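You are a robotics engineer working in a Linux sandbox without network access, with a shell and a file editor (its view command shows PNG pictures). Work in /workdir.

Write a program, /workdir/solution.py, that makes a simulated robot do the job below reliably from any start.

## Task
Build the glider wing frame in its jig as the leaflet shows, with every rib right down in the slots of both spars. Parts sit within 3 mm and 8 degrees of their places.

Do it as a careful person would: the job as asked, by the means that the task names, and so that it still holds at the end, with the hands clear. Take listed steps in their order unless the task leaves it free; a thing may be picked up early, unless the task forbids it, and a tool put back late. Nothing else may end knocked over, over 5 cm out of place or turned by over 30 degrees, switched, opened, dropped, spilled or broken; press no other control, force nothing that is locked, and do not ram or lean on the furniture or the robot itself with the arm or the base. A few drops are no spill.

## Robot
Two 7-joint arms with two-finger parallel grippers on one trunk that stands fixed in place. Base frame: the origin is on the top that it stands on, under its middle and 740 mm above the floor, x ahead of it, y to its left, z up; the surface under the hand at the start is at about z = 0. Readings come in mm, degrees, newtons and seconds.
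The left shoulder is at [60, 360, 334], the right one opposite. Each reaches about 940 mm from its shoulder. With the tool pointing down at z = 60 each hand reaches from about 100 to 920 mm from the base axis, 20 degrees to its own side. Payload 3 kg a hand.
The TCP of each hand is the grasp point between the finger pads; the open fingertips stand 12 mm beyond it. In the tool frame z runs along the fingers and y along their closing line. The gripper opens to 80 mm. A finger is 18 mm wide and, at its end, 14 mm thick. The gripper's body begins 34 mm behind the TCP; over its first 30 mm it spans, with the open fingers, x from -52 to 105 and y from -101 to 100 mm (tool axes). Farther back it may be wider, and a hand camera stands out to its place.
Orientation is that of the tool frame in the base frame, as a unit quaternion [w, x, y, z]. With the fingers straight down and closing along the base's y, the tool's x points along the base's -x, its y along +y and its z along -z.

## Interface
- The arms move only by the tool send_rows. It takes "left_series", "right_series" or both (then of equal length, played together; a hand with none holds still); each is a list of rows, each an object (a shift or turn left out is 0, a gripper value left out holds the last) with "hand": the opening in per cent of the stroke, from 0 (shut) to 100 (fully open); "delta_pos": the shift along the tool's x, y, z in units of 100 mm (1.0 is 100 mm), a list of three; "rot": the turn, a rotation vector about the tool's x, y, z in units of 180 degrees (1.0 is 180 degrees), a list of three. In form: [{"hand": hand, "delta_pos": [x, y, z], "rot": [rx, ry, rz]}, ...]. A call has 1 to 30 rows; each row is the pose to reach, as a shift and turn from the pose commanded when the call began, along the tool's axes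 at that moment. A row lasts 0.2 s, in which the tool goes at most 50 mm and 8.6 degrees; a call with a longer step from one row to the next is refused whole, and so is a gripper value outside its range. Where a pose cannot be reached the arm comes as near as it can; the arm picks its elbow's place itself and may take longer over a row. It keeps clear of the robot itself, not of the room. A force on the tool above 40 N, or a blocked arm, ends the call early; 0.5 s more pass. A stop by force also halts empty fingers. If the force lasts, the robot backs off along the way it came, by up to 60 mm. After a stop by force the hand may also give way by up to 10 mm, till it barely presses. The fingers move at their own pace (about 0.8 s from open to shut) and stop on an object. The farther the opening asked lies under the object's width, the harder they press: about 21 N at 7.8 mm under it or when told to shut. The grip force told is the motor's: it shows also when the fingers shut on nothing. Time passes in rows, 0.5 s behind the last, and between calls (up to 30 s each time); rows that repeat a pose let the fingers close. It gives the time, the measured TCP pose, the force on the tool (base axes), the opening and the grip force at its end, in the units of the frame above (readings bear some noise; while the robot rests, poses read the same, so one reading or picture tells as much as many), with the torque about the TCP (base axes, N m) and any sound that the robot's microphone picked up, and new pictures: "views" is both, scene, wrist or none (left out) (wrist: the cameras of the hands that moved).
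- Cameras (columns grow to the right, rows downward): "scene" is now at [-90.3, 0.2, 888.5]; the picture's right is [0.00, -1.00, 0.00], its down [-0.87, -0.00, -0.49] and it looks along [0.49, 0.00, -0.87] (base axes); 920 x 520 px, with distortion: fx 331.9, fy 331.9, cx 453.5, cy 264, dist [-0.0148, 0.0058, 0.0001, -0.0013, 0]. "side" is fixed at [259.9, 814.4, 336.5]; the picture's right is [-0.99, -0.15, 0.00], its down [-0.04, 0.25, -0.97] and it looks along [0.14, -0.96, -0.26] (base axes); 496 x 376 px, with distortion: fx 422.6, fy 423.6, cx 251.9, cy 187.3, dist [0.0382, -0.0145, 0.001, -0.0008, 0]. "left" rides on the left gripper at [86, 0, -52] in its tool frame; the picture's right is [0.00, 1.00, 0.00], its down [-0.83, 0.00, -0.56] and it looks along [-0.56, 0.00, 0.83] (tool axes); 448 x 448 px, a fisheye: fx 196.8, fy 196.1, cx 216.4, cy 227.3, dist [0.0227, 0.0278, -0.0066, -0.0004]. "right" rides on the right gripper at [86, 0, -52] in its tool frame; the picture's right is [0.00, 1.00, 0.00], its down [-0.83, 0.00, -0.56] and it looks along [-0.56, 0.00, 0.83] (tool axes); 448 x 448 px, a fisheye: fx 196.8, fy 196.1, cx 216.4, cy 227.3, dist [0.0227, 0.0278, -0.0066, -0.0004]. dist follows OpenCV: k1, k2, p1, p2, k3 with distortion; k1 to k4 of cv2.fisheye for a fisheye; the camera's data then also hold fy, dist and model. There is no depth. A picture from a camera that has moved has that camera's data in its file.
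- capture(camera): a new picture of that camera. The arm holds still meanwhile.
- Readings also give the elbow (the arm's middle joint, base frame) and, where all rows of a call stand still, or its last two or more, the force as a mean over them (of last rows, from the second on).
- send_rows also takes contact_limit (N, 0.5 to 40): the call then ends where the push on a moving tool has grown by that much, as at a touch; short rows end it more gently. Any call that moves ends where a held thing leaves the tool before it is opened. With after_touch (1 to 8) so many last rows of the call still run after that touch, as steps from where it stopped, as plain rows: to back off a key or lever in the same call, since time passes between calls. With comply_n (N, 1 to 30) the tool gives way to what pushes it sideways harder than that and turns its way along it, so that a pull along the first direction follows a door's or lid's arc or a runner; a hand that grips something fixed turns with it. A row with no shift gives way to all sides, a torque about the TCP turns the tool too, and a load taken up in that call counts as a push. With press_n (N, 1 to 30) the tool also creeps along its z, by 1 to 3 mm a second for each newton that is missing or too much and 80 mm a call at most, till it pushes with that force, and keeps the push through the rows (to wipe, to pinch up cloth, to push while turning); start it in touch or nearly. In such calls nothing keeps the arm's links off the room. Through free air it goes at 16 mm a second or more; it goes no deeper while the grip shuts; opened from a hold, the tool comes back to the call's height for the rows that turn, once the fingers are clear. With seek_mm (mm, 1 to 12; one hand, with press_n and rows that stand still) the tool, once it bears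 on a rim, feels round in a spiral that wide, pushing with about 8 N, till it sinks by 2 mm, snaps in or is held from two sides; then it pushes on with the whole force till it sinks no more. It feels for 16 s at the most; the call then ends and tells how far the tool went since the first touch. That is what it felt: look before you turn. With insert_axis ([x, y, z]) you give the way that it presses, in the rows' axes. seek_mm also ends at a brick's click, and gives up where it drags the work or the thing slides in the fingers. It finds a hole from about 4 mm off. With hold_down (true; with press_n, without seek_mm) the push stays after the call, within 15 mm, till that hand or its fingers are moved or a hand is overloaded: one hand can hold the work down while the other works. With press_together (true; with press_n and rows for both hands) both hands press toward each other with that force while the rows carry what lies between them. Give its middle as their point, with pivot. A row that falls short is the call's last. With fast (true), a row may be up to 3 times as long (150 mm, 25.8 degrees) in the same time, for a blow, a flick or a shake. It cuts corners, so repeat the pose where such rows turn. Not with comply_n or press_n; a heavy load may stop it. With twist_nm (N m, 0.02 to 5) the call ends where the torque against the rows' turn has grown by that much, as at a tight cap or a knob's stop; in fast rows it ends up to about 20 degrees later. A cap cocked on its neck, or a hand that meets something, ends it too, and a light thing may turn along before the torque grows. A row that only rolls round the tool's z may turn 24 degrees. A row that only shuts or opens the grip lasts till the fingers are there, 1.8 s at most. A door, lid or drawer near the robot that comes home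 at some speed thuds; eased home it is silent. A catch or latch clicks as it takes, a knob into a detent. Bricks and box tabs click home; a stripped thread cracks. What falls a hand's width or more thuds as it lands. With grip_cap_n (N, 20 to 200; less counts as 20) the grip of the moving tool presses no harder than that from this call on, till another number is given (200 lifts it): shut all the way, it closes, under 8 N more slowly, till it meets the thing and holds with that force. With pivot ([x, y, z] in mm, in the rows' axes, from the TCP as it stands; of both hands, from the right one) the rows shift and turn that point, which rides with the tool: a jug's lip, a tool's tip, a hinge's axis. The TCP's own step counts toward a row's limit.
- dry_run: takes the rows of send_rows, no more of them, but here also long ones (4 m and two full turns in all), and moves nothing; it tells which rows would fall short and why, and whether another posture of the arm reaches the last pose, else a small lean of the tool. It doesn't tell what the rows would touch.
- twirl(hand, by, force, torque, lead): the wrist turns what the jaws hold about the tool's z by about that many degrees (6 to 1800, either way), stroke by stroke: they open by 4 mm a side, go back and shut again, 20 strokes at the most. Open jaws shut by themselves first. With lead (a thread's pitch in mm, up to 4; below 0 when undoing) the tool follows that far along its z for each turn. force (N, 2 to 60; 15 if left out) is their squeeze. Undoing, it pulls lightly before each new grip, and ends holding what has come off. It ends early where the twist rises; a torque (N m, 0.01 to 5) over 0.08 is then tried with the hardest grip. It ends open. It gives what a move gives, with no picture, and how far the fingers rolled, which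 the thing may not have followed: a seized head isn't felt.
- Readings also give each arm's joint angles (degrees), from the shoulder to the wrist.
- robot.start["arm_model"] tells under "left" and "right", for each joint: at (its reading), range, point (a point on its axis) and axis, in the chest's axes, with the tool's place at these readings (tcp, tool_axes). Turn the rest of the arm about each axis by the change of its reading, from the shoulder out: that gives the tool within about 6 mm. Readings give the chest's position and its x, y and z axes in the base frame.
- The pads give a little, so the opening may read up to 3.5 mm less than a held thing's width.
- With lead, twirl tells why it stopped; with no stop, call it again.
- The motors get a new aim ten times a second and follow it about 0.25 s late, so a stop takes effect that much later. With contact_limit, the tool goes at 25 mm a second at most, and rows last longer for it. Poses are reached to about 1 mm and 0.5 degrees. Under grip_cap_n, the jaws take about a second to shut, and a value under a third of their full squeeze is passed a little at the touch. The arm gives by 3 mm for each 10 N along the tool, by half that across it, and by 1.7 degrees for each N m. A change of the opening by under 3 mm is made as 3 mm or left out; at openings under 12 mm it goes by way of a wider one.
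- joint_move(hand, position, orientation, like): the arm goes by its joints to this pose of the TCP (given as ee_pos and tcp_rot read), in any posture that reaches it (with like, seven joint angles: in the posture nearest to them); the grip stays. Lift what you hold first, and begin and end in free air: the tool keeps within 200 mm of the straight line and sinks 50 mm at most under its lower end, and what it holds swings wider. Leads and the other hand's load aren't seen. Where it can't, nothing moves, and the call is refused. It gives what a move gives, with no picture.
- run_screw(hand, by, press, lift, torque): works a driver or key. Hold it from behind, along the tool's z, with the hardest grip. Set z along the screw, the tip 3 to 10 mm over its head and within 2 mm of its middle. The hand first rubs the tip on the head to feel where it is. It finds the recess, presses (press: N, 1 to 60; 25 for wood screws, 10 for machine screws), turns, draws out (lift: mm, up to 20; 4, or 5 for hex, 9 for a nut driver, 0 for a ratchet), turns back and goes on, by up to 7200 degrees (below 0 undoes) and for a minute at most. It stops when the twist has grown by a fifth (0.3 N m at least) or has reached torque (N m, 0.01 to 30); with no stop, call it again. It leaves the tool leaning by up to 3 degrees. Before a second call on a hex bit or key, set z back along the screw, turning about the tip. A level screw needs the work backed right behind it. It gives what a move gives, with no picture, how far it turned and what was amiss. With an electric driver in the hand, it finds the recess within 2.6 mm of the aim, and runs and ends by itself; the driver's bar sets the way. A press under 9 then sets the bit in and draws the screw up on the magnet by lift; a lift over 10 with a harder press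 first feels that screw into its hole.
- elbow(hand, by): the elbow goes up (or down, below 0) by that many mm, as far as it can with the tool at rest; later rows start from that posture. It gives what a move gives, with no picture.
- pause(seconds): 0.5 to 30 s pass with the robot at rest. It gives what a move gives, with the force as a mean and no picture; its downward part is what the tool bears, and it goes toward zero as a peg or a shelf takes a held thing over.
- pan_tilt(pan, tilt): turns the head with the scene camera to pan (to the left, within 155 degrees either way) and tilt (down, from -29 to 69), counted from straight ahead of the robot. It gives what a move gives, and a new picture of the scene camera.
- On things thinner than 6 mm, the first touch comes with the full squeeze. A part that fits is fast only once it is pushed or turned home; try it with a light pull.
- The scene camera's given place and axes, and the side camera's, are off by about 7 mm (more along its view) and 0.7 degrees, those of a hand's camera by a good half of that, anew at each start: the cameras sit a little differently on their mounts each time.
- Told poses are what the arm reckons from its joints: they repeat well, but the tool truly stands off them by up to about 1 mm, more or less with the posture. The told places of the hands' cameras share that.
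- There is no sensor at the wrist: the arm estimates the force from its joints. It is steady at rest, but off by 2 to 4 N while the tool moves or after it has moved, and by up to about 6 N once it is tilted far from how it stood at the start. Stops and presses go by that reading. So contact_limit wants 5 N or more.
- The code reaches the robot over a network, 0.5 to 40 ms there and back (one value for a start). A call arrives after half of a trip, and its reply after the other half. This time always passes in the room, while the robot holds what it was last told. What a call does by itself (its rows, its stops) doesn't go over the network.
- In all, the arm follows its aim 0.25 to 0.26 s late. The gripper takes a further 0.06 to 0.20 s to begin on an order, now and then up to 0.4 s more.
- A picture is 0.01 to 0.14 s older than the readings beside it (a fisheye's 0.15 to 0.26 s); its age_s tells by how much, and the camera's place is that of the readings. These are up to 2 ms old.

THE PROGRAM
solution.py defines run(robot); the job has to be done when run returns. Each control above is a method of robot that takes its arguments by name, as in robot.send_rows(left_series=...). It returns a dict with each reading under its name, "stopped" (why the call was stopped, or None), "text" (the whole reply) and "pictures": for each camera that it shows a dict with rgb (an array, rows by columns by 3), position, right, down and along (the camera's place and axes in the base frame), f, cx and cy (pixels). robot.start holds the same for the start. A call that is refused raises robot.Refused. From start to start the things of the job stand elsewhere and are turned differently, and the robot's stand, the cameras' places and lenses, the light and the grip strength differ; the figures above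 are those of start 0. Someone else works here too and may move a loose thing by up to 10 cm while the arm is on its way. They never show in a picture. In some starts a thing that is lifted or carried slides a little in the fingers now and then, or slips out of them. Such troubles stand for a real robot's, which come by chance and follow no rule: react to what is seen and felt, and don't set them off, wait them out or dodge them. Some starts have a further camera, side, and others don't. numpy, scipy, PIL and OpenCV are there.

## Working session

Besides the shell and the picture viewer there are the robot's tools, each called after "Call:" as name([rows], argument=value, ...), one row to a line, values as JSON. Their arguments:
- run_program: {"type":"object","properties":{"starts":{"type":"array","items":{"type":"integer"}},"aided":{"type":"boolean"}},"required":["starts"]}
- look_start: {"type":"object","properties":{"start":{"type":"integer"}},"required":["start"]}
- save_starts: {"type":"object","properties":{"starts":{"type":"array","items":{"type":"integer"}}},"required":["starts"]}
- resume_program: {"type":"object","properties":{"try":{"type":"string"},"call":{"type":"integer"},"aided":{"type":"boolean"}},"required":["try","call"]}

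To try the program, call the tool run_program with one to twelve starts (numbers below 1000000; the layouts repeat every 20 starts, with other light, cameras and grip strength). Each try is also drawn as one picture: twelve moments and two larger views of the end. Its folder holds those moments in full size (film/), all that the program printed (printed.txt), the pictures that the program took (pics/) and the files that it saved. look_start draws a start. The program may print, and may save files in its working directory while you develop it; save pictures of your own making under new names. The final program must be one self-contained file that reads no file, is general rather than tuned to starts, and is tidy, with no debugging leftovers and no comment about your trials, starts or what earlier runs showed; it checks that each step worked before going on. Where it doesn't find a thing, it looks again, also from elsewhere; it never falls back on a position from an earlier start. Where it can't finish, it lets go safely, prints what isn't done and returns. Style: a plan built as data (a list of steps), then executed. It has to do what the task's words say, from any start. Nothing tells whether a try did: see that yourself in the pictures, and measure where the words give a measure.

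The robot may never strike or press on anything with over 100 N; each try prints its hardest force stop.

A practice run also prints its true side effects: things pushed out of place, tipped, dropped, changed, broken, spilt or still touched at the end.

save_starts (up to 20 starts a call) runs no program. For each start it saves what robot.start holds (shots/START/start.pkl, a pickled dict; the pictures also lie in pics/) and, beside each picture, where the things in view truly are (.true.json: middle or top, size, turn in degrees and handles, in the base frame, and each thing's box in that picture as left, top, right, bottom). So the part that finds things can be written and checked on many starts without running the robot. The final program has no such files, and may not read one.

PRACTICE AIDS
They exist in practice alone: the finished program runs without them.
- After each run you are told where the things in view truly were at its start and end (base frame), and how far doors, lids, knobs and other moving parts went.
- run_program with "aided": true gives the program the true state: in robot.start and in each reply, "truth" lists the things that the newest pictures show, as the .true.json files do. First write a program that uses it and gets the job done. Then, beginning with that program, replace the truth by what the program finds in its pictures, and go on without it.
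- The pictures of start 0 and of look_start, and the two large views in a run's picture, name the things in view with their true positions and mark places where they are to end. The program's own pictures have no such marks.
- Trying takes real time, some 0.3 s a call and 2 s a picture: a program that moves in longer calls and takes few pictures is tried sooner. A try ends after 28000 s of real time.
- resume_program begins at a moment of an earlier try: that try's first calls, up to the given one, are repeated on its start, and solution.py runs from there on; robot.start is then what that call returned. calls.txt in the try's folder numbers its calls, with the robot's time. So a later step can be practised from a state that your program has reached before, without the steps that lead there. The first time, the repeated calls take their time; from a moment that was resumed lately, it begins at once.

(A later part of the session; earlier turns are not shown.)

```bash
cd /workdir; cat src/a_geometry.py src/b_vision.py
```

```text
import itertools
from dataclasses import dataclass

import cv2
import numpy as np
from scipy.ndimage import gaussian_filter1d
from scipy.optimize import least_squares
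from scipy.spatial.transform import Rotation

# ---------------------------------------------------------------- geometry (mm, degrees)

X, Y, Z = np.eye(3)


def turn(axis, degrees):
    return Rotation.from_rotvec(np.radians(degrees) * np.asarray(axis, float)).as_matrix()


def unit(v):
    return v / (np.linalg.norm(v, axis=-1, keepdims=True) + 1e-12)


def ramp(value, low, high):
    return np.clip((value - low) / (high - low), 0, 1)


class Pose:
    """A rigid motion: first the turn R, then the shift p."""

    def __init__(self, p=(0, 0, 0), R=np.eye(3)):
        self.p, self.R = np.array(p, float), np.array(R, float)

    def __call__(self, points):
        return np.asarray(points, float) @ self.R.T + self.p

    def __mul__(self, other):
        return Pose(self(other.p), self.R @ other.R)

    def inv(self):
        return Pose(-self.R.T @ self.p, self.R.T)

    def shifted(self, by):
        return Pose(self.p + by, self.R)

    def nudged(self, step):
        """Moved along and about its own axes: three shifts, three turns."""
        return self * Pose(step[:3], Rotation.from_rotvec(np.radians(step[3:6])).as_matrix())

    def to(self, other):
        """The step for nudged() that leads to the other pose."""
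        d = self.inv() * other
        return np.r_[d.p, np.degrees(Rotation.from_matrix(d.R).as_rotvec())]

    def off(self, other):
        """Distance and angle to the other pose."""
        return np.linalg.norm(self.to(other).reshape(2, 3), axis=1)

    @property
    def yaw(self):
        return float(np.degrees(np.arctan2(self.R[1, 0], self.R[0, 0])))


class Prism:
    """An outline in its frame's x-z plane (counter-clockwise), drawn out along y from y0 to y1."""

    def __init__(self, outline, y0, y1, frame=Pose()):
        self.outline, self.frame = np.array(outline, float), frame
        self.low = np.insert(self.outline.min(0), 1, y0)
        self.high = np.insert(self.outline.max(0), 1, y1)
        self.mask = np.zeros(np.ceil((self.high - self.low)[::-2] * 4 + 9).astype(int), np.uint8)
        cv2.fillPoly(self.mask, [np.round((self.outline - self.low[::2] + 1) * 64).astype(np.int32)], 1, shift=4)
        self.mask = cv2.erode(self.mask, np.ones((3, 3), np.uint8))

    def blocks(self, start, end):
        """Which of the sight lines from the points start to the point end pass through it."""
        way = np.where(np.abs(end - start) < 1e-6, 1e-6, end - start)
        a, b = (self.low + 0.2 - start) / way, (self.high - 0.2 - start) / way
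        enter, leave = np.minimum(a, b).max(1).clip(0), np.maximum(a, b).min(1).clip(None, 1)
        hit = enter < leave
        if hit.any():
            t = enter[hit, None] + (leave - enter)[hit, None] * np.linspace(0, 1, 24)
            inside = start[hit, None] + way[hit, None] * t[..., None]
            cell = np.round((inside - self.low + 1) * 4).astype(int)
            hit[hit] = self.mask[cell[..., 2], cell[..., 0]].any(1)
        return hit

    def edges(self, spacing):
        """Rows of a point on an edge, the edge's direction and the normals of its two faces; and a weight for each row.

        A long straight edge weighs no more than one of 16 points.
        """
        corners = np.insert(self.outline, 1, 0, axis=1)
        sides = np.roll(corners, -1, 0) - corners
        normals = np.cross(Y, unit(sides))
        y0, y1 = self.low[1], self.high[1]
        edges = []
        for corner, side, normal, before in zip(corners, sides, normals, np.roll(normals, 1, 0)):
            n = int(round(np.linalg.norm(side) / spacing))
            edges += [[(corner + (i + 0.5) / n * side + y * Y, unit(side), normal, s * Y) for i in range(n)] for y, s in ((y0, -1), (y1, 1))]
            n = max(int(12.5 / spacing), int(round((y1 - y0) / spacing)), 1)
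            edges.append([(corner + y * Y, Y, normal, before) for y in np.linspace(y0, y1, n + 2)[1:-1]])
        rows = np.array([row for edge in edges for row in edge]) @ self.frame.R.T
        rows[:, 0] += self.frame.p
        return rows, [min(1, 16 / len(edge)) for edge in edges for _ in edge]


def box(x0, x1, y0, y1, z0, z1, frame=Pose()):
    return Prism([(x0, z0), (x1, z0), (x1, z1), (x0, z1)], y0, y1, frame)


class Shape:
    """A body made of prisms, with points along its edges."""

    def __init__(self, *prisms, spacing=2.5):
        self.prisms = prisms
        rows, self.weight = map(np.concatenate, zip(*[prism.edges(spacing) for prism in prisms]))
        self.points, self.along, self.face_a, self.face_b = rows.transpose(1, 0, 2)


def joined(bodies):
    """One shape made of the bodies, a list of (shape, pose)."""
    return Shape(*[Prism(p.outline, p.low[1], p.high[1], pose * p.frame) for shape, pose in bodies for p in shape.prisms])


def hidden(points, eye, bodies):
    """Which points are hidden from the eye by the bodies."""
    out = np.zeros(len(points), bool)
    for shape, pose in bodies:
        for prism in shape.prisms:
            back = (pose * prism.frame).inv()
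            out |= prism.blocks(back(points), back(eye))
    return out


def clearance(points, bodies):
    """The least distance from the points to boxes round the bodies; below 0 where they overlap."""
    least = np.inf
    for shape, pose in bodies:
        for prism in shape.prisms:
            local = (pose * prism.frame).inv()(points)
            beyond = np.maximum(prism.low - local, local - prism.high)
            least = min(least, (np.linalg.norm(beyond.clip(0), axis=1) + beyond.max(1).clip(None, 0)).min())
    return least


def between(start, end, pace, turn_pace):
    """Evenly spaced poses from start (left out) to end, at most pace and turn_pace apart."""
    step = start.to(end)
    count = int(np.ceil(max(*(start.off(end) / (pace, turn_pace)), 1)))
    return [start.nudged(step * (n + 1) / count) for n in range(count)]


# ---------------------------------------------------------------- vision


@dataclass(frozen=True)
class Paint:
    """A colour: its tint under white light, and its brightness against the surroundings."""
    tint: tuple
    leeway: float
    darkest: float = 0.0
    brightest: float = 99.0


class View:
    """A picture in linear light, with its lens and the camera's pose (axes: right, down, along)."""

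    def __init__(self, picture):
        self.pose = Pose(picture['position'], np.c_[picture['right'], picture['down'], picture['along']])
        self.focal = np.array([picture['f'], picture.get('fy', picture['f'])])
        self.centre = np.array([picture['cx'], picture['cy']])
        self.dist = np.asarray(picture['dist'], float)
        self.fisheye = picture.get('model') == 'fisheye'
        self.rgb = np.asarray(picture['rgb'], np.uint8)
        self.light = cv2.GaussianBlur((self.rgb.astype(np.float32) / 255) ** 2.2, (0, 0), 0.7) + 5e-4
        self.covers = []

    def project(self, points):
        x, y, z = np.moveaxis(self.pose.inv()(points), -1, 0)
        k = self.dist
        if self.fisheye:
            r = np.hypot(x, y) + 1e-9
            t = np.minimum(np.arctan2(r, z), 1.6)
            s = t * (1 + t**2 * (k[0] + t**2 * (k[1] + t**2 * (k[2] + t**2 * k[3])))) / r
            u, v = x * s, y * s
        else:
            x, y = (np.clip(c / np.maximum(z, 1.0), -2, 2) for c in (x, y))
            r2 = x * x + y * y
            s = 1 + r2 * (k[0] + r2 * (k[1] + r2 * k[4]))
            u = x * s + 2 * k[2] * x * y + k[3] * (r2 + 2 * x * x)
            v = y * s + k[2] * (r2 + 2 * y * y) + 2 * k[3] * x * y
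        return np.stack([u, v], -1) * self.focal + self.centre

    def inside(self, pixels):
        height, width = self.rgb.shape[:2]
        ok = (pixels > 3).all(-1) & (pixels < (width - 4, height - 4)).all(-1)
        return ok & (np.linalg.norm(pixels - self.centre, axis=-1) < (1.1 if self.fisheye else 2) * self.focal[0])

    def shows(self, points, bodies):
        """Which points are in the picture and hidden neither by the hand nor by the bodies."""
        ok = self.inside(self.project(points))
        ok[ok] = ~hidden(points[ok], self.pose.p, self.covers + bodies)
        return ok

    def read(self, pixels, image):
        """The image's values at these pixels, in the pixels' shape."""
        flat = pixels.reshape(-1, 2).astype(np.float32)
        grid = np.resize(flat, (len(flat) // 1024 + 1, 1024, 2))
        values = cv2.remap(image, grid, None, cv2.INTER_LINEAR, borderMode=cv2.BORDER_REPLICATE)
        return values.reshape(grid.shape[0] * 1024, -1)[:len(flat)].reshape(pixels.shape[:-1] + image.shape[2:])

    def likeness(self, paint):
        """An image, 0 to 1, of how much each pixel looks like the paint."""
        level = self.light.mean(2)
        tint = self.light / level[..., None]
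        greyish = (np.ptp(tint, axis=2) < 0.8) & (tint[..., 1] < 1.1) & (level > 0.01) & (level < 0.8)
        tint = tint / np.median(tint[greyish], axis=0)
        tint = tint / tint.mean(2, keepdims=True) - 1
        wanted = np.array(paint.tint) - 1
        strength = np.clip(tint @ wanted / (wanted @ wanted + 1e-6), 0.65, 1.5)
        miss = np.linalg.norm(tint - strength[..., None] * wanted, axis=2)
        window = 2 * int(70 * self.focal[0] / max(self.pose.p[2] * 1.2, 100)) + 1
        around = cv2.medianBlur((255 * level.clip(0, 1) ** (1 / 2.2)).astype(np.uint8), window)
        contrast = level / ((around / 255) ** 2.2 + 1e-3)
        lit = ramp(contrast, 0.7 * paint.darkest, paint.darkest + 1e-3) * ramp(-contrast, -1.8 * paint.brightest, -paint.brightest)
        return (lit * np.exp(-((miss / paint.leeway) ** 2))).astype(np.float32)

    def uncovered(self, bodies):
        """An image that is 0 where the hand or the bodies are, and 1 elsewhere."""
        height, width = self.rgb.shape[:2]
        pixels = np.stack(np.meshgrid(np.arange(1.0, width + 1, 3), np.arange(1.0, height + 1, 3)), -1)
        lens = cv2.fisheye if self.fisheye else cv2
        rays = lens.undistortPoints(((pixels - self.centre) / self.focal).reshape(-1, 1, 2), np.eye(3), self.dist)[:, 0]
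        far = self.pose(2000 * unit(np.c_[rays, np.ones(len(rays))]))
        free = ~hidden(far, self.pose.p, self.covers + bodies).reshape(pixels.shape[:2])
        return cv2.erode(free.repeat(3, 0).repeat(3, 1)[:height, :width].astype(np.uint8), np.ones((3, 3), np.uint8))


def sweep(views, paint, probes, others, centre, span, cell, yaws, lifts=(0,)):
    """Slides a pattern of probes (x, y, z, weight) over the table, within span of the centre.

    Returns the peaks, best first, as (score, pose).
    """
    images = [view.likeness(paint) * view.uncovered(others) for view in views]
    n, margin = int(span / cell), int(np.hypot(*probes[:, :2].T).max() / cell) + 2
    ticks = cell * np.arange(-n - margin, n + margin + 1)
    ground = np.stack(np.meshgrid(centre[0] + ticks, centre[1] + ticks, [0.0], indexing='ij'), -1)[:, :, 0]
    layers = {}

    def layer(z):
        if z not in layers:
            pixels = [view.project(ground + z * Z) for view in views]
            inside = [view.inside(p) for view, p in zip(views, pixels)]
            total = sum(view.read(p, image) * ok for view, p, image, ok in zip(views, pixels, images, inside))
            layers[z] = (total / np.maximum(sum(inside), 1)).astype(np.float32)
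        return layers[z]

    poses = list(itertools.product(lifts, yaws))
    best, which = np.full((2 * n + 1,) * 2, -9, np.float32), np.zeros((2 * n + 1,) * 2, int)
    for number, (lift, yaw) in enumerate(poses):
        score = np.zeros_like(best)
        cells = np.round(probes[:, :3] @ turn(Z, yaw).T[:, :2] / cell).astype(int) + margin
        for (i, j), (z, weight) in zip(cells, probes[:, 2:]):
            score = cv2.scaleAdd(layer(cell * round((z + lift) / cell))[i:i + 2 * n + 1, j:j + 2 * n + 1], weight, score)
        which[score > best] = number
        best = np.maximum(best, score)
    peaks = np.argwhere((best == cv2.dilate(best, np.ones((9, 9), np.uint8))) & (best > 0.1))
    found = []
    for i, j in sorted(peaks, key=lambda ij: -best[tuple(ij)])[:60]:
        lift, yaw = poses[which[i, j]]
        found.append((float(best[i, j]), Pose(ground[i + margin, j + margin] + lift * Z, turn(Z, yaw))))
    return found


def image_normals(view, points, along):
    pixels = view.project(points)
    tangent = unit(view.project(points + 0.2 * along) - pixels)
    return pixels, np.stack([-tangent[..., 1], tangent[..., 0]], -1)


def summit(values, steps, best):
    """Where each row of values peaks, to a fraction of a step, given the index best of its top."""
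    left, top, right = (values[np.arange(len(best)), best + i] for i in (-1, 0, 1))
    return steps[best] + 0.5 * (steps[1] - steps[0]) * ((left - right) / (left - 2 * top + right - 1e-9)).clip(-1, 1), top


def profiles(view, pixels, normals, steps):
    """The light along each normal, scaled so that its differences count about as grey levels do."""
    light = view.read(pixels[:, None] + normals[:, None] * steps[:, None], view.light)
    return 116 * light / (light.mean((1, 2), keepdims=True) + 0.004) ** 0.55


def edge_profiles(view, pixels, normals, reach):
    """Offsets (px) along the normals, the change of colour at each, and where that change peaks."""
    steps = np.arange(-reach - 1.0, reach + 1.01, 0.5)
    light = profiles(view, pixels, normals, steps)
    slope = np.linalg.norm(light[:, 2:] - light[:, :-2], axis=2)
    peaks = np.pad((slope[:, 1:-1] >= slope[:, :-2]) & (slope[:, 1:-1] >= slope[:, 2:]), ((0, 0), (1, 1)))
    return steps[1:-1], slope, peaks


def find_edges(view, pixels, normals, reach):
    """Offset (px) and strength of the best colour edge along each normal."""
    steps, slope, peaks = edge_profiles(view, pixels, normals, reach)
    merit = peaks * np.sqrt(slope) * np.exp(-0.5 * (steps / reach) ** 2)
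    offset, strength = summit(slope, steps, merit.argmax(1).clip(1))
    return offset, strength * peaks.any(1)


def find_lines(view, pixels, normals, reach):
    """Offset (px) and strength of the clearest thin line along each normal."""
    steps = np.arange(-reach - 4.0, reach + 4.01, 0.5)
    beside = normals[:, ::-1] * (1, -1)
    light = gaussian_filter1d(np.mean([profiles(view, pixels + s * beside, normals, steps) for s in (-1, 0, 1)], 0), 2, axis=1)
    mid = light[:, 7:-7]
    ridge = np.sqrt(((mid - light[:, :-14]) * (mid - light[:, 14:])).sum(2).clip(0))
    return summit(ridge, steps[7:-7], ridge[:, 1:-1].argmax(1) + 1)


def seen_edges(shape, pose, view, others):
    """The shape's edge points that the view shows.

    Returns their pixels, their outward normals, how far each of the six steps moves them along these,
    which of them lie on the silhouette, and their weights.
    """
    sight = unit(pose.inv()(view.pose.p) - shape.points)
    a, b = (sight * shape.face_a).sum(1), (sight * shape.face_b).sum(1)
    rim = (a > 0) != (b > 0)
    crease = (np.minimum(a, b) > 0.2) & ((shape.face_a * shape.face_b).sum(1) < 0.6)
    index = np.flatnonzero((rim | crease) & (np.abs((sight * shape.along).sum(1)) < 0.97))
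    index = index[view.shows(pose(shape.points[index] + 0.4 * sight[index]), [(shape, pose)] + others)]
    points = shape.points[index]
    pixels, normals = image_normals(view, pose(points), shape.along[index] @ pose.R.T)
    outward = view.project(pose(points + 0.1 * (shape.face_a + shape.face_b)[index])) - pixels
    normals[(normals * outward).sum(1) < 0] *= -1
    slope = [((view.project(pose.nudged(0.01 * e)(points)) - pixels) * normals).sum(1) / 0.01 for e in np.eye(6)]
    return pixels, normals, np.stack(slope, 1), rim[index], shape.weight[index]


def align(shape, paint, pose, views, others, spans, blur=1.0):
    """Tries a grid of steps, up to spans either way, for the shape that lies best on edges and round the paint."""
    count = min(41, int(3e4 ** (1 / np.count_nonzero(spans)))) | 1
    steps = np.array(list(itertools.product(*[np.linspace(-span, span, count if span else 1) for span in spans])), np.float32)
    score = -1e-3 * np.linalg.norm(steps, axis=1)
    for view in views:
        pixels, normals, slope, rim, worth = seen_edges(shape, pose, view, others)
        offsets, change, peaks = edge_profiles(view, pixels, normals, 40)
        painted = view.read(pixels[:, None] + normals[:, None] * offsets[:, None], view.likeness(paint))
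        enclosed = rim[:, None] * (np.roll(painted, 4, 1) - np.roll(painted, -4, 1))
        merit = gaussian_filter1d(5 * blur * peaks * ramp(change, 2, 8) + 0.5 * enclosed, 2 * blur, axis=1)
        for row, moves in zip(merit * worth[:, None], slope):
            score += np.interp(steps @ moves, offsets, row) / max(worth.sum(), 50)
    return pose.nudged(steps[score.argmax()])


def refine(shape, pose, views, others, freedom, reaches=(3, 2, 2, 1.5, 1.5)):
    """Fits the shape's edges to the views. freedom: how far each of the six steps may be off.

    Returns the pose and the least share of its edges that a view bears out.
    """
    first, freedom = pose, np.maximum(np.asarray(freedom, float), 1e-3)
    for reach in reaches:
        found = []
        for number, view in enumerate(views):
            pixels, normals, slope, _, worth = seen_edges(shape, pose, view, others)
            found.append((slope, worth, *find_edges(view, pixels, normals, reach), np.full(len(worth), number)))
        slope, worth, offset, strength, view_of = map(np.concatenate, zip(*found))
        step, drift = np.zeros(6), first.to(pose)
        for _ in range(4):
            miss = offset - slope @ step
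            weight = worth * ramp(strength, 2, 10) / (1 + (miss / (0.25 * reach)) ** 2) ** 2
            step = np.linalg.solve((slope.T * weight) @ slope + np.diag(freedom**-2), (slope.T * weight) @ offset - drift / freedom**2)
        pose = pose.nudged(step)
    matched = worth * (np.abs(miss) < 0.8) * (strength > 3)
    return pose, min(matched[view_of == n].sum() / max(worth[view_of == n].sum(), 20) for n in range(len(views)))


def fit_lines(lines, pose, views, others, freedom, camera_freedom, reaches):
    """Fits printed lines (points, directions) to the views, and with them the camera's seat on its mount.

    The views' poses are corrected. Returns the pose and the share of the lines that was found.
    """
    leeway = np.maximum(np.r_[freedom, camera_freedom], 1e-3)
    told = [view.pose for view in views]

    def settle(steps):
        for view, at in zip(views, told):
            view.pose = at.nudged(steps[6:])
        return pose.nudged(steps[:6])

    def misses(steps):
        at = settle(steps)
        return np.concatenate([((view.project(at(points)) - pixels) * normals).sum(1) * weight
                               for view, (points, pixels, normals, weight) in zip(views, found)] + [0.2 * steps / leeway])

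    steps = np.zeros(12)
    for reach in reaches:
        at, found = settle(steps), []
        for view in views:
            points, along = (a[view.shows(at(lines[0]), others)] for a in lines)
            pixels, normals = image_normals(view, at(points), along @ at.R.T)
            offset, strength = find_lines(view, pixels, normals, reach)
            found.append((points, pixels + offset[:, None] * normals, normals, ramp(strength, 1, 4)))
        steps = least_squares(misses, steps, x_scale=leeway, loss='cauchy', f_scale=reach / 6, max_nfev=25).x
    matched = (np.abs(misses(steps)[:-12]) < 0.8) & (np.concatenate([f[3] for f in found]) > 0.5)
    return settle(steps), matched.sum() / max(len(matched), 50)
```

```bash
cd /workdir; cat src/c_kit.py src/d_arm.py src/f_plan.py
```

```text
# ---------------------------------------------------------------- the kit, as measured

ORANGE = Paint((2.45, 0.49, 0.07), 0.35, darkest=0.25)
WHITE = Paint((1.0, 1.0, 1.0), 0.25, darkest=1.7)
BLUE = Paint((0.19, 0.65, 2.16), 0.4)
YELLOW = Paint((1.85, 1.1, 0.05), 0.25)
GREEN = Paint((0.7, 1.25, 1.05), 0.14)
LIGHT_WOOD = Paint((1.45, 1.02, 0.53), 0.2, darkest=0.4)
DARK_WOOD = Paint((1.95, 0.75, 0.3), 0.35, brightest=0.6)
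BLACK = Paint((1.0, 1.0, 1.0), 0.45, brightest=0.35)
INK = Paint((0.85, 1.1, 1.05), 0.4, brightest=0.55)

# The jig's frame: the origin is on the board, in the middle of the main spar's line; x points to the rear spar.
BOARD_HEIGHT = 9.0
REAR_AT, TUBE_AT, TUBE_SEAT = 62.0, 22.0, 19.0
STATIONS = {30: 200, 90: 180, 150: 160}


def slot(at, width, mouth, floor):
    """Outline of a slot with a chamfered mouth, as met when going round the part."""
    s = np.sign(floor - mouth)
    side = [(width / 2 + 0.8, mouth), (width / 2, mouth + 1.2 * s), (width / 2, floor)]
    return [(at - s * a, b) for a, b in side] + [(at + s * a, b) for a, b in side[::-1]]


def spar_shape(height):
    slots = [p for at in (150, 90, 30, -30, -90, -150) for p in slot(at, 6.8, height, height / 2)]
    return Shape(Prism([(-170, 0), (170, 0), (170, height)] + slots + [(-170, height)], -2.5, 2.5))


def rib_top(x, chord, height):
    """Height of a rib's upper edge at x behind its main notch."""
    s = np.clip(x / chord + 0.3, 0, 1)
    nose = 0.3 + 0.7 * np.sqrt(np.clip(1 - (1 - s / 0.3) ** 2, 0, 1))
    tail = 0.03 + 9.7 * (0.2969 * s**0.5 - 0.126 * s - 0.3516 * s**2 + 0.2843 * s**3 - 0.1015 * s**4)
    return height * np.where(s < 0.3, nose, tail) + np.interp(s, (0, 0.07, 0.25, 0.43, 0.8, 1), (-0.15, -0.4, 0, -0.25, 0, 0.4))


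def rib_shape(chord, height):
    s = np.array([0, .004, .012, .025, .05, .08, .12, .17, .23, .3, .37, .45, .55, .65, .75, .85, .93, 1])
    x = (s - 0.3) * chord
    under = [(a, 0.3 * height * (1 - np.sqrt(1 - (1 - b / 0.17) ** 2))) for a, b in zip(x, s) if 0 < b < 0.18]
    top = [(a, rib_top(a, chord, height)) for a in x[::-1] if abs(a - TUBE_AT) > 7]
    notch = slot(TUBE_AT, 8.8, rib_top(TUBE_AT, chord, height), TUBE_SEAT)
    top = [p for p in top if p[0] > TUBE_AT] + notch + [p for p in top if p[0] < TUBE_AT]
    return Shape(Prism(under + slot(0, 5.8, 0, 10.3) + slot(REAR_AT, 5.8, 0, 7.3) + [(x[-1], 0)] + top, -3, 3))


def strokes(*ends):
    """Points and directions along printed lines, each given by its two ends."""
    rows = [(p, unit(np.subtract(b, a))) for a, b in ends for p in np.linspace(a, b, int(np.linalg.norm(np.subtract(b, a)) / 5) + 1)]
    return np.array(rows).transpose(1, 0, 2)


def pattern(yes, no):
    """Probes for sweep(): places that have the paint, and places that have not."""
    return np.array([(*p, 1 / len(yes)) for p in yes] + [(*p, -1 / len(no)) for p in no])


def rectangle(x0, x1, y0, y1, z, step=20):
    xs, ys = (np.arange(a + step / 2, b, step) for a, b in ((x0, x1), (y0, y1)))
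    return [(x, y, z) for x in xs for y in (y0, y1)] + [(x, y, z) for x in (x0, x1) for y in ys]


def top_pattern(shape):
    """Probes along the top of an upright part, beside it and beyond its ends."""
    x, y, z = shape.points.T
    ridge = [(at, z[np.abs(x - at) < 4].max()) for at in np.linspace(x.min() + 4, x.max() - 4, 14)]
    beyond = [(at + s * d, top) for s, (at, top) in ((-1, ridge[0]), (1, ridge[-1])) for d in (11, 15, 19, 23)]

    def pairs(places, apart):
        return [(at, s * apart, top) for at, top in places for s in (-1, 1)]

    return pattern(pairs(ridge, 0.6 * y.max()), pairs(ridge[::2], y.max() + 7) + pairs(beyond, 0.6 * y.max()))


def borders(panels, scale):
    """Points along the borders of the leaflet's panels, drawn to this scale about their middles."""
    corners = np.array(panels, float)
    corners = scale * corners + (1 - scale) * corners.mean(1, keepdims=True)
    points = np.concatenate([corners + t * (np.roll(corners, 1, 1) - corners) for t in (0.2, 0.5, 0.8)])
    return SHEET(np.insert(points.reshape(-1, 2), 2, 0, axis=1))


JIG_SHAPE = Shape(box(-73, 153, -193, 193, -BOARD_HEIGHT, 0), spacing=20)
JIG_RIM = Shape(*[box(x, x + 4, -193, 193, -BOARD_HEIGHT, 0) for x in (-73, 149)], spacing=1000)
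JIG_PATTERN = pattern(rectangle(-63, 143, -183, 183, 0, 40) + [(x, y, 0) for x in (-10, 10, 23, 52, 72, 85) for y in (-60, 0, 60)],
                      rectangle(-73, 153, -193, 193, 0, 40) + [(x, y, 0) for x in (0, REAR_AT) for y in range(-160, 161, 40)])
JIG_LINES = strokes(*[((a, s * y, 0), (b, s * y, 0)) for y, chord in STATIONS.items() for s in (-1, 1)
                      for a, b in ((5 - 0.3 * chord, -8), (8, 54), (70, 0.7 * chord - 5))],
                    *[((x, a, 0), (x, b, 0)) for x in (0, REAR_AT) for a, b in ((-82, -38), (-22, 22), (38, 82))])

# Beyond the racks the hands stay above the height of a carton, and they never leave the bench sideways.
KEEP_OUT = Shape(*[box(-900, 900, *sorted((s * near, s * 1500)), -100, top) for s in (-1, 1) for near, top in ((415, 45), (475, 1500))],
                 spacing=1000)

# The leaflet's frame: the origin is on the table, under the middle of the sheet's foot; x points away from the reader.
SHEET = Pose((0, 0, 6), turn(Y, -60))
LEAFLET_SHAPE = Shape(box(0, 300, -210, 210, -120, 0, SHEET), box(0, 193, -210, 210, 0, 4), spacing=20)
DARK_PANELS = [[(225, 196), (262, 167), (226, 75), (190, 103)], [(50, 62), (86, 31), (50, -61), (14, -30)],
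               [(79, -75), (79, -192), (12, -192), (12, -75)]]
LEAFLET_PATTERN = pattern(borders(DARK_PANELS, 0.85), borders(DARK_PANELS, 1.15))


@dataclass(eq=False)
class Kind:
    """A kind of part. Its frame: x along it, y across it, z up from its underside."""
    name: str
    paint: Paint
    shape: Shape    # the first prism bears the paint
    count: int
    width: float    # between the fingers
    grip: float     # height of the TCP on it
    openings: tuple
    leans: tuple    # (pitch, roll) that the hand may have on it, the best first
    reversible: bool = True

    def __post_init__(self):
        self.painted = Shape(self.shape.prisms[0])
        self.pattern = top_pattern(self.painted)
        low, high = self.painted.points.min(0), self.painted.points.max(0)
        self.middle, self.length = (low + high) / 2, high[0] - low[0]

    def turned(self, pose, yaw):
        """The pose turned about the part's middle."""
        return pose * Pose(self.middle - turn(Z, yaw) @ self.middle, turn(Z, yaw))

    def twins(self, pose):
        """The poses in which the part looks the same as in this one."""
        return [pose, self.turned(pose, 180)] if self.reversible else [pose]


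def rib_kind(name, paint, chord, height):
    return Kind(name, paint, rib_shape(chord, height), 2, 6, 30, (20,), ((14, 0), (19, 0), (7, 0)), reversible=False)


ACROSS = Pose(R=turn(Z, 90))
ROLLS = tuple((0, side * roll) for roll in (0, 8, 14, 19, 23, 27) for side in (1, -1))
SADDLE_SHAPE = Shape(Prism([(-20, 0)] + slot(0, 5.8, 0, 14) + [(20, 0), (20, 17), (-20, 17)], -26, 26, ACROSS),
                     box(-11.5, 11.5, -6, 6, 17, 35), box(-16, 16, -6, 6, 17, 19), box(-14, 14, -2.5, 2.5, 38, 40))

MAIN_SPAR = Kind('main spar', LIGHT_WOOD, spar_shape(20), 1, 5, 20, (22, 27), ROLLS)
REAR_SPAR = Kind('rear spar', DARK_WOOD, spar_shape(14), 1, 5, 14, (22, 16), ROLLS)
ORANGE_RIB = rib_kind('orange rib', ORANGE, 200, 31)
WHITE_RIB = rib_kind('white rib', WHITE, 180, 29)
BLUE_RIB = rib_kind('blue rib', BLUE, 160, 27)
TUBE = Kind('carbon tube', BLACK, Shape(box(-170, 170, -4, 4, 0, 8)), 1, 8, 15, (18, 14), ROLLS)
SADDLE = Kind('servo saddle', YELLOW, SADDLE_SHAPE, 1, 12, 34, (34,), ((0, 0), (10, 0), (-10, 0), (-20, 0)))
SADDLE_BY_ENDS = Kind('servo saddle', YELLOW, joined([(SADDLE_SHAPE, ACROSS.inv())]), 1, 52, 17, (68,),
                      tuple((pitch, 0) for pitch in (0, 10, -10, -18, -25)))
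KINDS = [MAIN_SPAR, REAR_SPAR, ORANGE_RIB, WHITE_RIB, BLUE_RIB, TUBE, SADDLE]


# ---------------------------------------------------------------- the arms

HAND_POINTS = Shape(
    Prism([(-102, -100), (102, -100), (102, -48), (98, -39), (88, -33.5), (-88, -33.5), (-98, -39), (-102, -48)], -26, 26, ACROSS),
    Prism([(26, -100), (108, -85), (108, -45), (72, -45)], -15, 15),
    box(-54, -26, -16, 16, -84, -42),
    Prism([(50 * np.cos(a), 50 * np.sin(a)) for a in np.radians(range(0, 360, 45))], -260, -100, Pose(R=turn(X, 90))),
    spacing=12).points
FINGER_POINTS = Shape(Prism([(0, 12), (0, -34), (26, -34), (26, -28), (14, -5), (14, 12)], -9, 9, ACROSS), spacing=3).points


def finger_points(opening):
    one = FINGER_POINTS + Y * opening / 2
    return np.r_[one, one * (1, -1, 1)]


def hand_cover(gap):
    """Palm and fingers as they hide things from the hand's camera, a little generous."""
    sections = [(11, gap / 2 - 0.3, gap / 2 + 17, -10, 13.5), (12, gap / 2 + 1, gap / 2 + 28, -36, -9)]
    fingers = [box(-half, half, *sorted((s * inner, s * outer)), z0, z1) for half, inner, outer, z0, z1 in sections for s in (-1, 1)]
    return Shape(*fingers, box(-30, 26, -104, 104, -110, -31), spacing=100)


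def attitude(yaw=0, pitch=0, roll=0):
    """The tool pointing down, then turned and leant. Unturned, it has its camera on the robot's side."""
    return turn(Z, yaw) @ turn(Y, pitch) @ turn(X, roll) @ turn(Y, 180)


def heading(tool):
    return float(np.degrees(np.arctan2(-tool.R[0, 1], tool.R[1, 1])))


class Trouble(Exception):
    """Something did not go as planned."""


class Arm:
    """One arm: its readings, the pose it was last sent to, its camera and what it holds."""

    def __init__(self, robot, side):
        self.robot, self.side = robot, side
        self.sign = 1 if side == 'left' else -1
        self.bias = np.zeros(3)
        self.read(robot.start)
        self.aim, self.rest = self.pose, self.joints
        self.mount = self.pose.inv() * View(robot.start['pictures'][side]).pose
        self.kind = self.held = self.source = None

    def read(self, reply):
        w, *xyz = reply[f'{self.side}_tcp_rot']
        self.pose = Pose(reply[f'{self.side}_ee_pos'] + self.bias, Rotation.from_quat([*xyz, w]).as_matrix())
        self.push = reply[f'{self.side}_force'][2]
        self.gap = reply[f'{self.side}_finger_gap']
        self.joints = list(reply[f'{self.side}_joint angles'])

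    def correct(self, shift):
        """Shifts all readings, so that both arms agree on where things are."""
        self.bias, self.pose, self.aim = self.bias + shift, self.pose.shifted(shift), self.aim.shifted(shift)

    def twist(self, tool):
        """About how far the last joint is from its middle in this pose."""
        return abs(np.degrees(np.arctan2(tool.p[1] - 360 * self.sign, tool.p[0] - 60)) - heading(tool))

    def strain(self, tool):
        """By how many mm or degrees the pose lies outside the arm's easy reach."""
        wrist = tool((0, 0, -210)) - (60, 360 * self.sign, 334)
        span = np.hypot(np.hypot(*wrist[:2]) - 88, wrist[2])
        return max(0, 235 - span, span - 690, self.twist(tool) - 150)

    def send(self, poses, opening=None, **options):
        """Sends the tool through the poses, one to a row, and returns the last reply."""
        hand = {} if opening is None else {'hand': opening / 0.8}
        for first in range(0, len(poses), 30):
            some = poses[first:first + 30]
            rows = [{'delta_pos': (step[:3] / 100).tolist(), 'rot': (step[3:] / 180).tolist(), **hand} for step in map(self.aim.to, some)]
            reply = self.robot.send_rows(**{f'{self.side}_series': rows}, **options)
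            self.read(reply)
            self.aim = self.pose if reply['stopped'] else some[-1]
            if reply['stopped']:
                break
        if self.kind and self.gap < self.kind.width - 3:
            name, self.kind = self.kind.name, None
            raise Trouble(f'the {name} has slipped out of the fingers')
        return reply

    def move(self, *goals, pace=45, opening=None, **options):
        """Moves through free air by way of the goals, and checks that the hand has arrived."""
        poses = [pose for start, end in zip((self.aim, *goals), goals) for pose in between(start, end, pace, 8)]
        stopped = self.send(poses, opening, **options)['stopped']
        if stopped or (self.aim.off(self.pose) > (4, 3)).any():
            self.aim = self.pose
            raise Trouble(f'the {self.side} hand did not arrive ({stopped or "out of reach"})')
        self.aim = self.aim.nudged(0.4 * self.aim.to(self.pose))

    def unwind(self):
        """Turns the shoulder back, so that the elbow stays in line with the hand and away from the room's walls."""
        if abs(self.joints[2] - self.rest[2]) > 15:
            x, y, z, w = Rotation.from_matrix(self.aim.R).as_quat().tolist()
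            self.read(self.robot.joint_move(hand=self.side, position=(self.aim.p - self.bias).tolist(), orientation=[w, x, y, z],
                                            like=self.rest[:3] + self.joints[3:]))

    def grip(self, opening):
        self.send([self.aim] * 4, opening)

    def look(self):
        view = View(self.send([self.aim] * 2, views='wrist')['pictures'][self.side])
        view.pose, view.covers = self.pose * self.mount, [(hand_cover(self.gap), self.pose)]
        return view

    def press(self, home, goal, force):
        """Sinks straight toward home, till goal mm above it or till it pushes with the force.

        Takes the push off again and returns the height reached.
        """
        rows, ease = (2, 0.5) if self.kind else (4, 2.0)
        free, drift = self.push, np.zeros(3)
        asked = height = self.pose.p[2] - home.p[2]
        while height > goal + 0.7 and asked > goal - 12 and self.push - free < force:
            asked -= np.clip(min(height - goal, 0.3 * (force + 2 - self.push + free)), 1.2, 3)
            drift = (drift - 0.5 * (self.pose.p - home.p) * (1, 1, 0)).clip(-1, 1)
            step = self.aim.to(home.shifted(drift + asked * Z))
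            stopped = self.send([self.aim.nudged(step * (n + 1) / rows) for n in range(rows)])['stopped']
            height = min(height, self.pose.p[2] - home.p[2])
            if stopped:
                break
        self.send([Pose(self.pose.p + ease * Z, self.aim.R)])
        return height


# ---------------------------------------------------------------- the job


def along_span(x, z):
    return Pose((x, 0, z), turn(Z, 90))


PLAN = [
    ('find the jig', Bench.find_jig, {}),
    ('draw the hands back', Bench.draw_back, {}),
    ('find the leaflet', Bench.find_leaflet, {}),
    ("calibrate the left hand's camera", Bench.calibrate, {'side': 'left'}),
    ("calibrate the right hand's camera", Bench.calibrate, {'side': 'right'}),
    ("calibrate the head's camera", Bench.calibrate_head, {}),
    ('measure where the leaflet stands', Bench.find_leaflet, {}),
    ('find the parts', Bench.take_stock, {}),
    ('rear spar into the jig', Bench.lay, {'kind': REAR_SPAR, 'seat': along_span(REAR_AT, 0), 'clear': 12, 'force': 12}),
    ('main spar into the jig', Bench.lay, {'kind': MAIN_SPAR, 'seat': along_span(0, 0), 'clear': 12, 'force': 12}),
    *[(f'{side} {kind.name} into both spars', Bench.slot_in, {'kind': kind, 'seat': Pose(sign * station * Y)})
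      for kind, station in zip((ORANGE_RIB, WHITE_RIB, BLUE_RIB), STATIONS) for side, sign in (('right', -1), ('left', 1))],
    ('every rib right down', Bench.press_ribs, {}),
    ('carbon tube into the notches', Bench.lay_tube, {'kind': TUBE, 'seat': along_span(TUBE_AT, TUBE_SEAT), 'clear': 14, 'force': 12}),
    ('servo saddle astride the rear spar', Bench.lay, {'kind': SADDLE, 'seat': along_span(REAR_AT, 0), 'clear': 25, 'force': 20}),
    ('hands clear', Bench.hands_clear, {}),
]


ATTEMPTS = 4


def carry_out(bench, name, skill, arguments):
    """Does one step of the plan, if need be in several attempts. Tells whether it is done."""
    for attempt in range(ATTEMPTS):
        try:
            if attempt:
                bench.recover(attempt)
            skill(bench, **arguments)
            return True
        except (Trouble, bench.robot.Refused) as trouble:
            print(f'{name}: {trouble}')
    return False


def run(robot):
    bench = Bench(robot)
    for number, step in enumerate(PLAN):
        if not carry_out(bench, *step):
            print('Not done:', '; '.join(name for name, _, _ in PLAN[number:]))
            carry_out(bench, *PLAN[-1])
            return
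    print('The wing frame is built.')
```

Call:
resume_program(try="036_start19", call=287, aided=true)

```text
start 19: the program ran to its end; ended at 444 s after 29 calls; force stops 0; side effects: wg rib white1 is still touched; picture: runs/037_start19/film.png
truly, at the start (base frame, mm): main spar middle [521.0, -55.0, 20.0], turned -90.0 degrees; rear spar middle [485.0, -55.0, 17.0], turned -90.0 degrees; wing rib middle [367.0, 290.0, 22.0], turned -90.0 degrees; wing rib middle [375.0, 245.0, 24.0], turned -90.0 degrees; wing rib middle [371.0, 200.0, 23.0], turned -90.0 degrees; wing rib middle [371.0, -310.0, 23.0], turned -90.0 degrees; wing rib middle [367.0, -355.0, 22.0], turned -90.0 degrees; wing rib middle [375.0, -400.0, 24.0], turned -90.0 degrees; carbon tube middle [449.0, -55.0, 14.0], turned -90.0 degrees; servo saddle middle [625.0, -228.0, 20.0], turned 13.0 degrees; leaflet middle [647.0, 44.0, 133.0], turned -90.0 degrees; balsa carton middle [500.0, 420.0, 30.0], turned 0.0 degrees; film carton middle [500.0, -530.0, 30.0], turned -180.0 degrees
truly, at the end (base frame, mm): main spar middle [256.0, -55.0, 19.0], turned -90.0 degrees; rear spar middle [317.0, -55.0, 16.0], turned -90.0 degrees; wing rib middle [367.0, 290.0, 22.0], turned -90.0 degrees; wing rib middle [295.0, -85.0, 27.0], turned -90.0 degrees; wing rib middle [291.0, -145.0, 24.0], turned -90.0 degrees; wing rib middle [292.0, 35.0, 38.0], turned -90.0 degrees; wing rib middle [367.0, -355.0, 22.0], turned -90.0 degrees; wing rib middle [295.0, -25.0, 26.0], turned -90.0 degrees; carbon tube middle [449.0, -55.0, 14.0], turned -90.0 degrees; balsa carton middle [500.0, 420.0, 30.0], turned 0.0 degrees; leaflet middle [647.0, 44.0, 133.0], turned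 -90.0 degrees; clip-in motor middle [524.0, 666.0, 35.0], turned -90.0 degrees
```

```bash
cd /workdir; grep XX runs/037*/log.txt; tail -20 runs/037*/log.txt | cut -c1-220; ls runs/037*/pics
```

```text
 430.3 XX 22 F -1 tool [ 0.6 -0.1 22.4] held [ 0.  -0.  -0.1  0.  -0.2 -0.2] 0.84 rib [256.   33.5  31.8][ 0.1 -6.2 -0.6] spar@10 [254.7 -55.4  19. ] tilt 2.0
 432.4 XX 19 F -2 tool [ 0.4 -0.1 19.3] held [ 0.1 -0.1 -0.2  0.  -0.4 -0.3] 0.83 rib [255.8  33.5  28.6][ 0.1 -6.4 -0.7] spar@10 [254.5 -55.   19. ] tilt 1.5
 434.4 XX 16 F 6 tool [ 0.8 -0.1 18.6] held [ 0.2 -0.  -0.3  0.  -0.5 -0.3] 0.84 rib [256.4  33.6  27.8][ 0.3 -6.6 -0.7] spar@10 [254.7 -54.8  19. ] tilt 2.0
 436.5 XX 13 F 10 tool [ 0.7  0.2 17.9] held [ 0.3 -0.1 -0.5 -0.  -0.6 -0.3] 0.83 rib [256.4  33.9  26.9][ 0.3 -6.7 -0.7] spar@10 [254.6 -54.9  19. ] tilt 1.1
 438.4 XX 10 F 10 tool [ 0.9  0.3 14.6] held [ 0.2 -0.  -0.5 -0.1 -0.7 -0.4] 0.84 rib [256.6  34.   23.6][ 0.2 -6.9 -0.8] spar@10 [254.4 -55.   19. ] tilt 0.9
 440.2 XX 8 F 11 tool [ 0.7  0.4 12.5] held [ 0.3 -0.1 -0.5 -0.1 -0.7 -0.4] 0.84 rib [256.5  34.   21.5][ 0.1 -7.  -0.9] spar@10 [254.3 -55.1  19. ] tilt 0.4
 442.1 XX 6 F 11 tool [ 0.9  0.4 10.8] held [ 0.2 -0.1 -0.5 -0.1 -0.7 -0.4] 0.85 rib [256.6  34.1  19.8][ 0.2 -7.  -0.9] spar@10 [254.4 -55.1  19. ] tilt 0.4
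 444.0 XX 4 F 15 tool [1.  0.8 9.4] held [ 0.2 -0.1 -0.5 -0.1 -0.7 -0.4] 0.87 rib [256.8  34.5  18.5][ 0.2 -7.1 -0.9] spar@10 [254.2 -55.3  19. ] tilt -0.3
 432.4 XX 19 F -2 tool [ 0.4 -0.1 19.3] held [ 0.1 -0.1 -0.2  0.  -0.4 -0.3] 0.83 rib [255.8  33.5  28.6][ 0.1 -6.4 -0.7] spar@10 [254.5 -55.   19. ] tilt 1.5
 434.4     refine white rib v [5] [256.4  33.6  27.8][ 0.3 -6.6 -0.7] step [ 0.11  0.01 -0.13 -0.02 -0.12 -0.02] share 0.84
 434.4     refine main spar v [5] [254.3 -54.8   9. ][ 2.  -0.1 89.4] step [ 0.07 -0.06 -0.    1.99 -0.06 -0.26] share 0.62
 434.4 XX 16 F 6 tool [ 0.8 -0.1 18.6] held [ 0.2 -0.  -0.3  0.  -0.5 -0.3] 0.84 rib [256.4  33.6  27.8][ 0.3 -6.6 -0.7] spar@10 [254.7 -54.8  19. ] tilt 2.0
 436.5     refine white rib v [6] [256.4  33.9  26.9][ 0.3 -6.7 -0.7] step [ 0.09 -0.   -0.13 -0.03 -0.11  0.  ] share 0.83
 436.5     refine main spar v [6] [254.4 -54.8   9. ][ 1.1 -0.1 89.3] step [ 0.03 -0.12  0.    1.09 -0.07 -0.31] share 0.61
 436.5 XX 13 F 10 tool [ 0.7  0.2 17.9] held [ 0.3 -0.1 -0.5 -0.  -0.6 -0.3] 0.83 rib [256.4  33.9  26.9][ 0.3 -6.7 -0.7] spar@10 [254.6 -54.9  19. ] tilt 1.1
 438.4     refine white rib v [7] [256.6  34.   23.6][ 0.2 -6.9 -0.8] step [-0.01  0.01 -0.05 -0.03 -0.08 -0.05] share 0.84
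 438.4     refine main spar v [7] [254.2 -55.    9. ][ 0.9 -0.1 89.4] step [-0.09  0.05  0.    0.88 -0.07 -0.26] share 0.63
 438.4 XX 10 F 10 tool [ 0.9  0.3 14.6] held [ 0.2 -0.  -0.5 -0.1 -0.7 -0.4] 0.84 rib [256.6  34.   23.6][ 0.2 -6.9 -0.8] spar@10 [254.4 -55.   19. ] tilt 0.9
 440.2     refine white rib v [8] [256.5  34.   21.5][ 0.1 -7.  -0.9] step [ 0.02 -0.02  0.03 -0.02 -0.01 -0.04] share 0.84
 440.2     refine main spar v [8] [254.2 -55.1   9. ][ 0.4 -0.1 89.4] step [-0.22  0.07 -0.    0.43 -0.06 -0.26] share 0.64
 440.2 XX 8 F 11 tool [ 0.7  0.4 12.5] held [ 0.3 -0.1 -0.5 -0.1 -0.7 -0.4] 0.84 rib [256.5  34.   21.5][ 0.1 -7.  -0.9] spar@10 [254.3 -55.1  19. ] tilt 0.4
 442.1     refine white rib v [9] [256.6  34.1  19.8][ 0.2 -7.  -0.9] step [-0.02 -0.    0.01 -0.03 -0.01 -0.03] share 0.85
 442.1     refine main spar v [9] [254.3 -55.1   9. ][ 0.4 -0.1 89.3] step [-0.22 -0.07 -0.    0.4  -0.07 -0.32] share 0.68
 442.1 XX 6 F 11 tool [ 0.9  0.4 10.8] held [ 0.2 -0.1 -0.5 -0.1 -0.7 -0.4] 0.85 rib [256.6  34.1  19.8][ 0.2 -7.  -0.9] spar@10 [254.4 -55.1  19. ] tilt 0.4
 444.0     refine white rib v [10] [256.8  34.5  18.5][ 0.2 -7.1 -0.9] step [-0.02 -0.02  0.02 -0.03 -0.01 -0.01] share 0.87
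 444.0     refine main spar v [10] [254.3 -55.3   9. ][-0.3 -0.1 89.3] step [-0.43  0.   -0.01 -0.32 -0.05 -0.34] share 0.75
 444.0 XX 4 F 15 tool [1.  0.8 9.4] held [ 0.2 -0.1 -0.5 -0.1 -0.7 -0.4] 0.87 rib [256.8  34.5  18.5][ 0.2 -7.1 -0.9] spar@10 [254.2 -55.3  19. ] tilt -0.3
 444.0 END cpu 4
331_right.json
331_right.png
334_right.json
334_right.png
342_right.json
342_right.png
344_right.json
344_right.png
346_right.json
346_right.png
348_right.json
348_right.png
351_right.json
351_right.png
353_right.json
353_right.png
355_right.json
355_right.png
357_right.json
357_right.png
359_right.json
359_right.png
```

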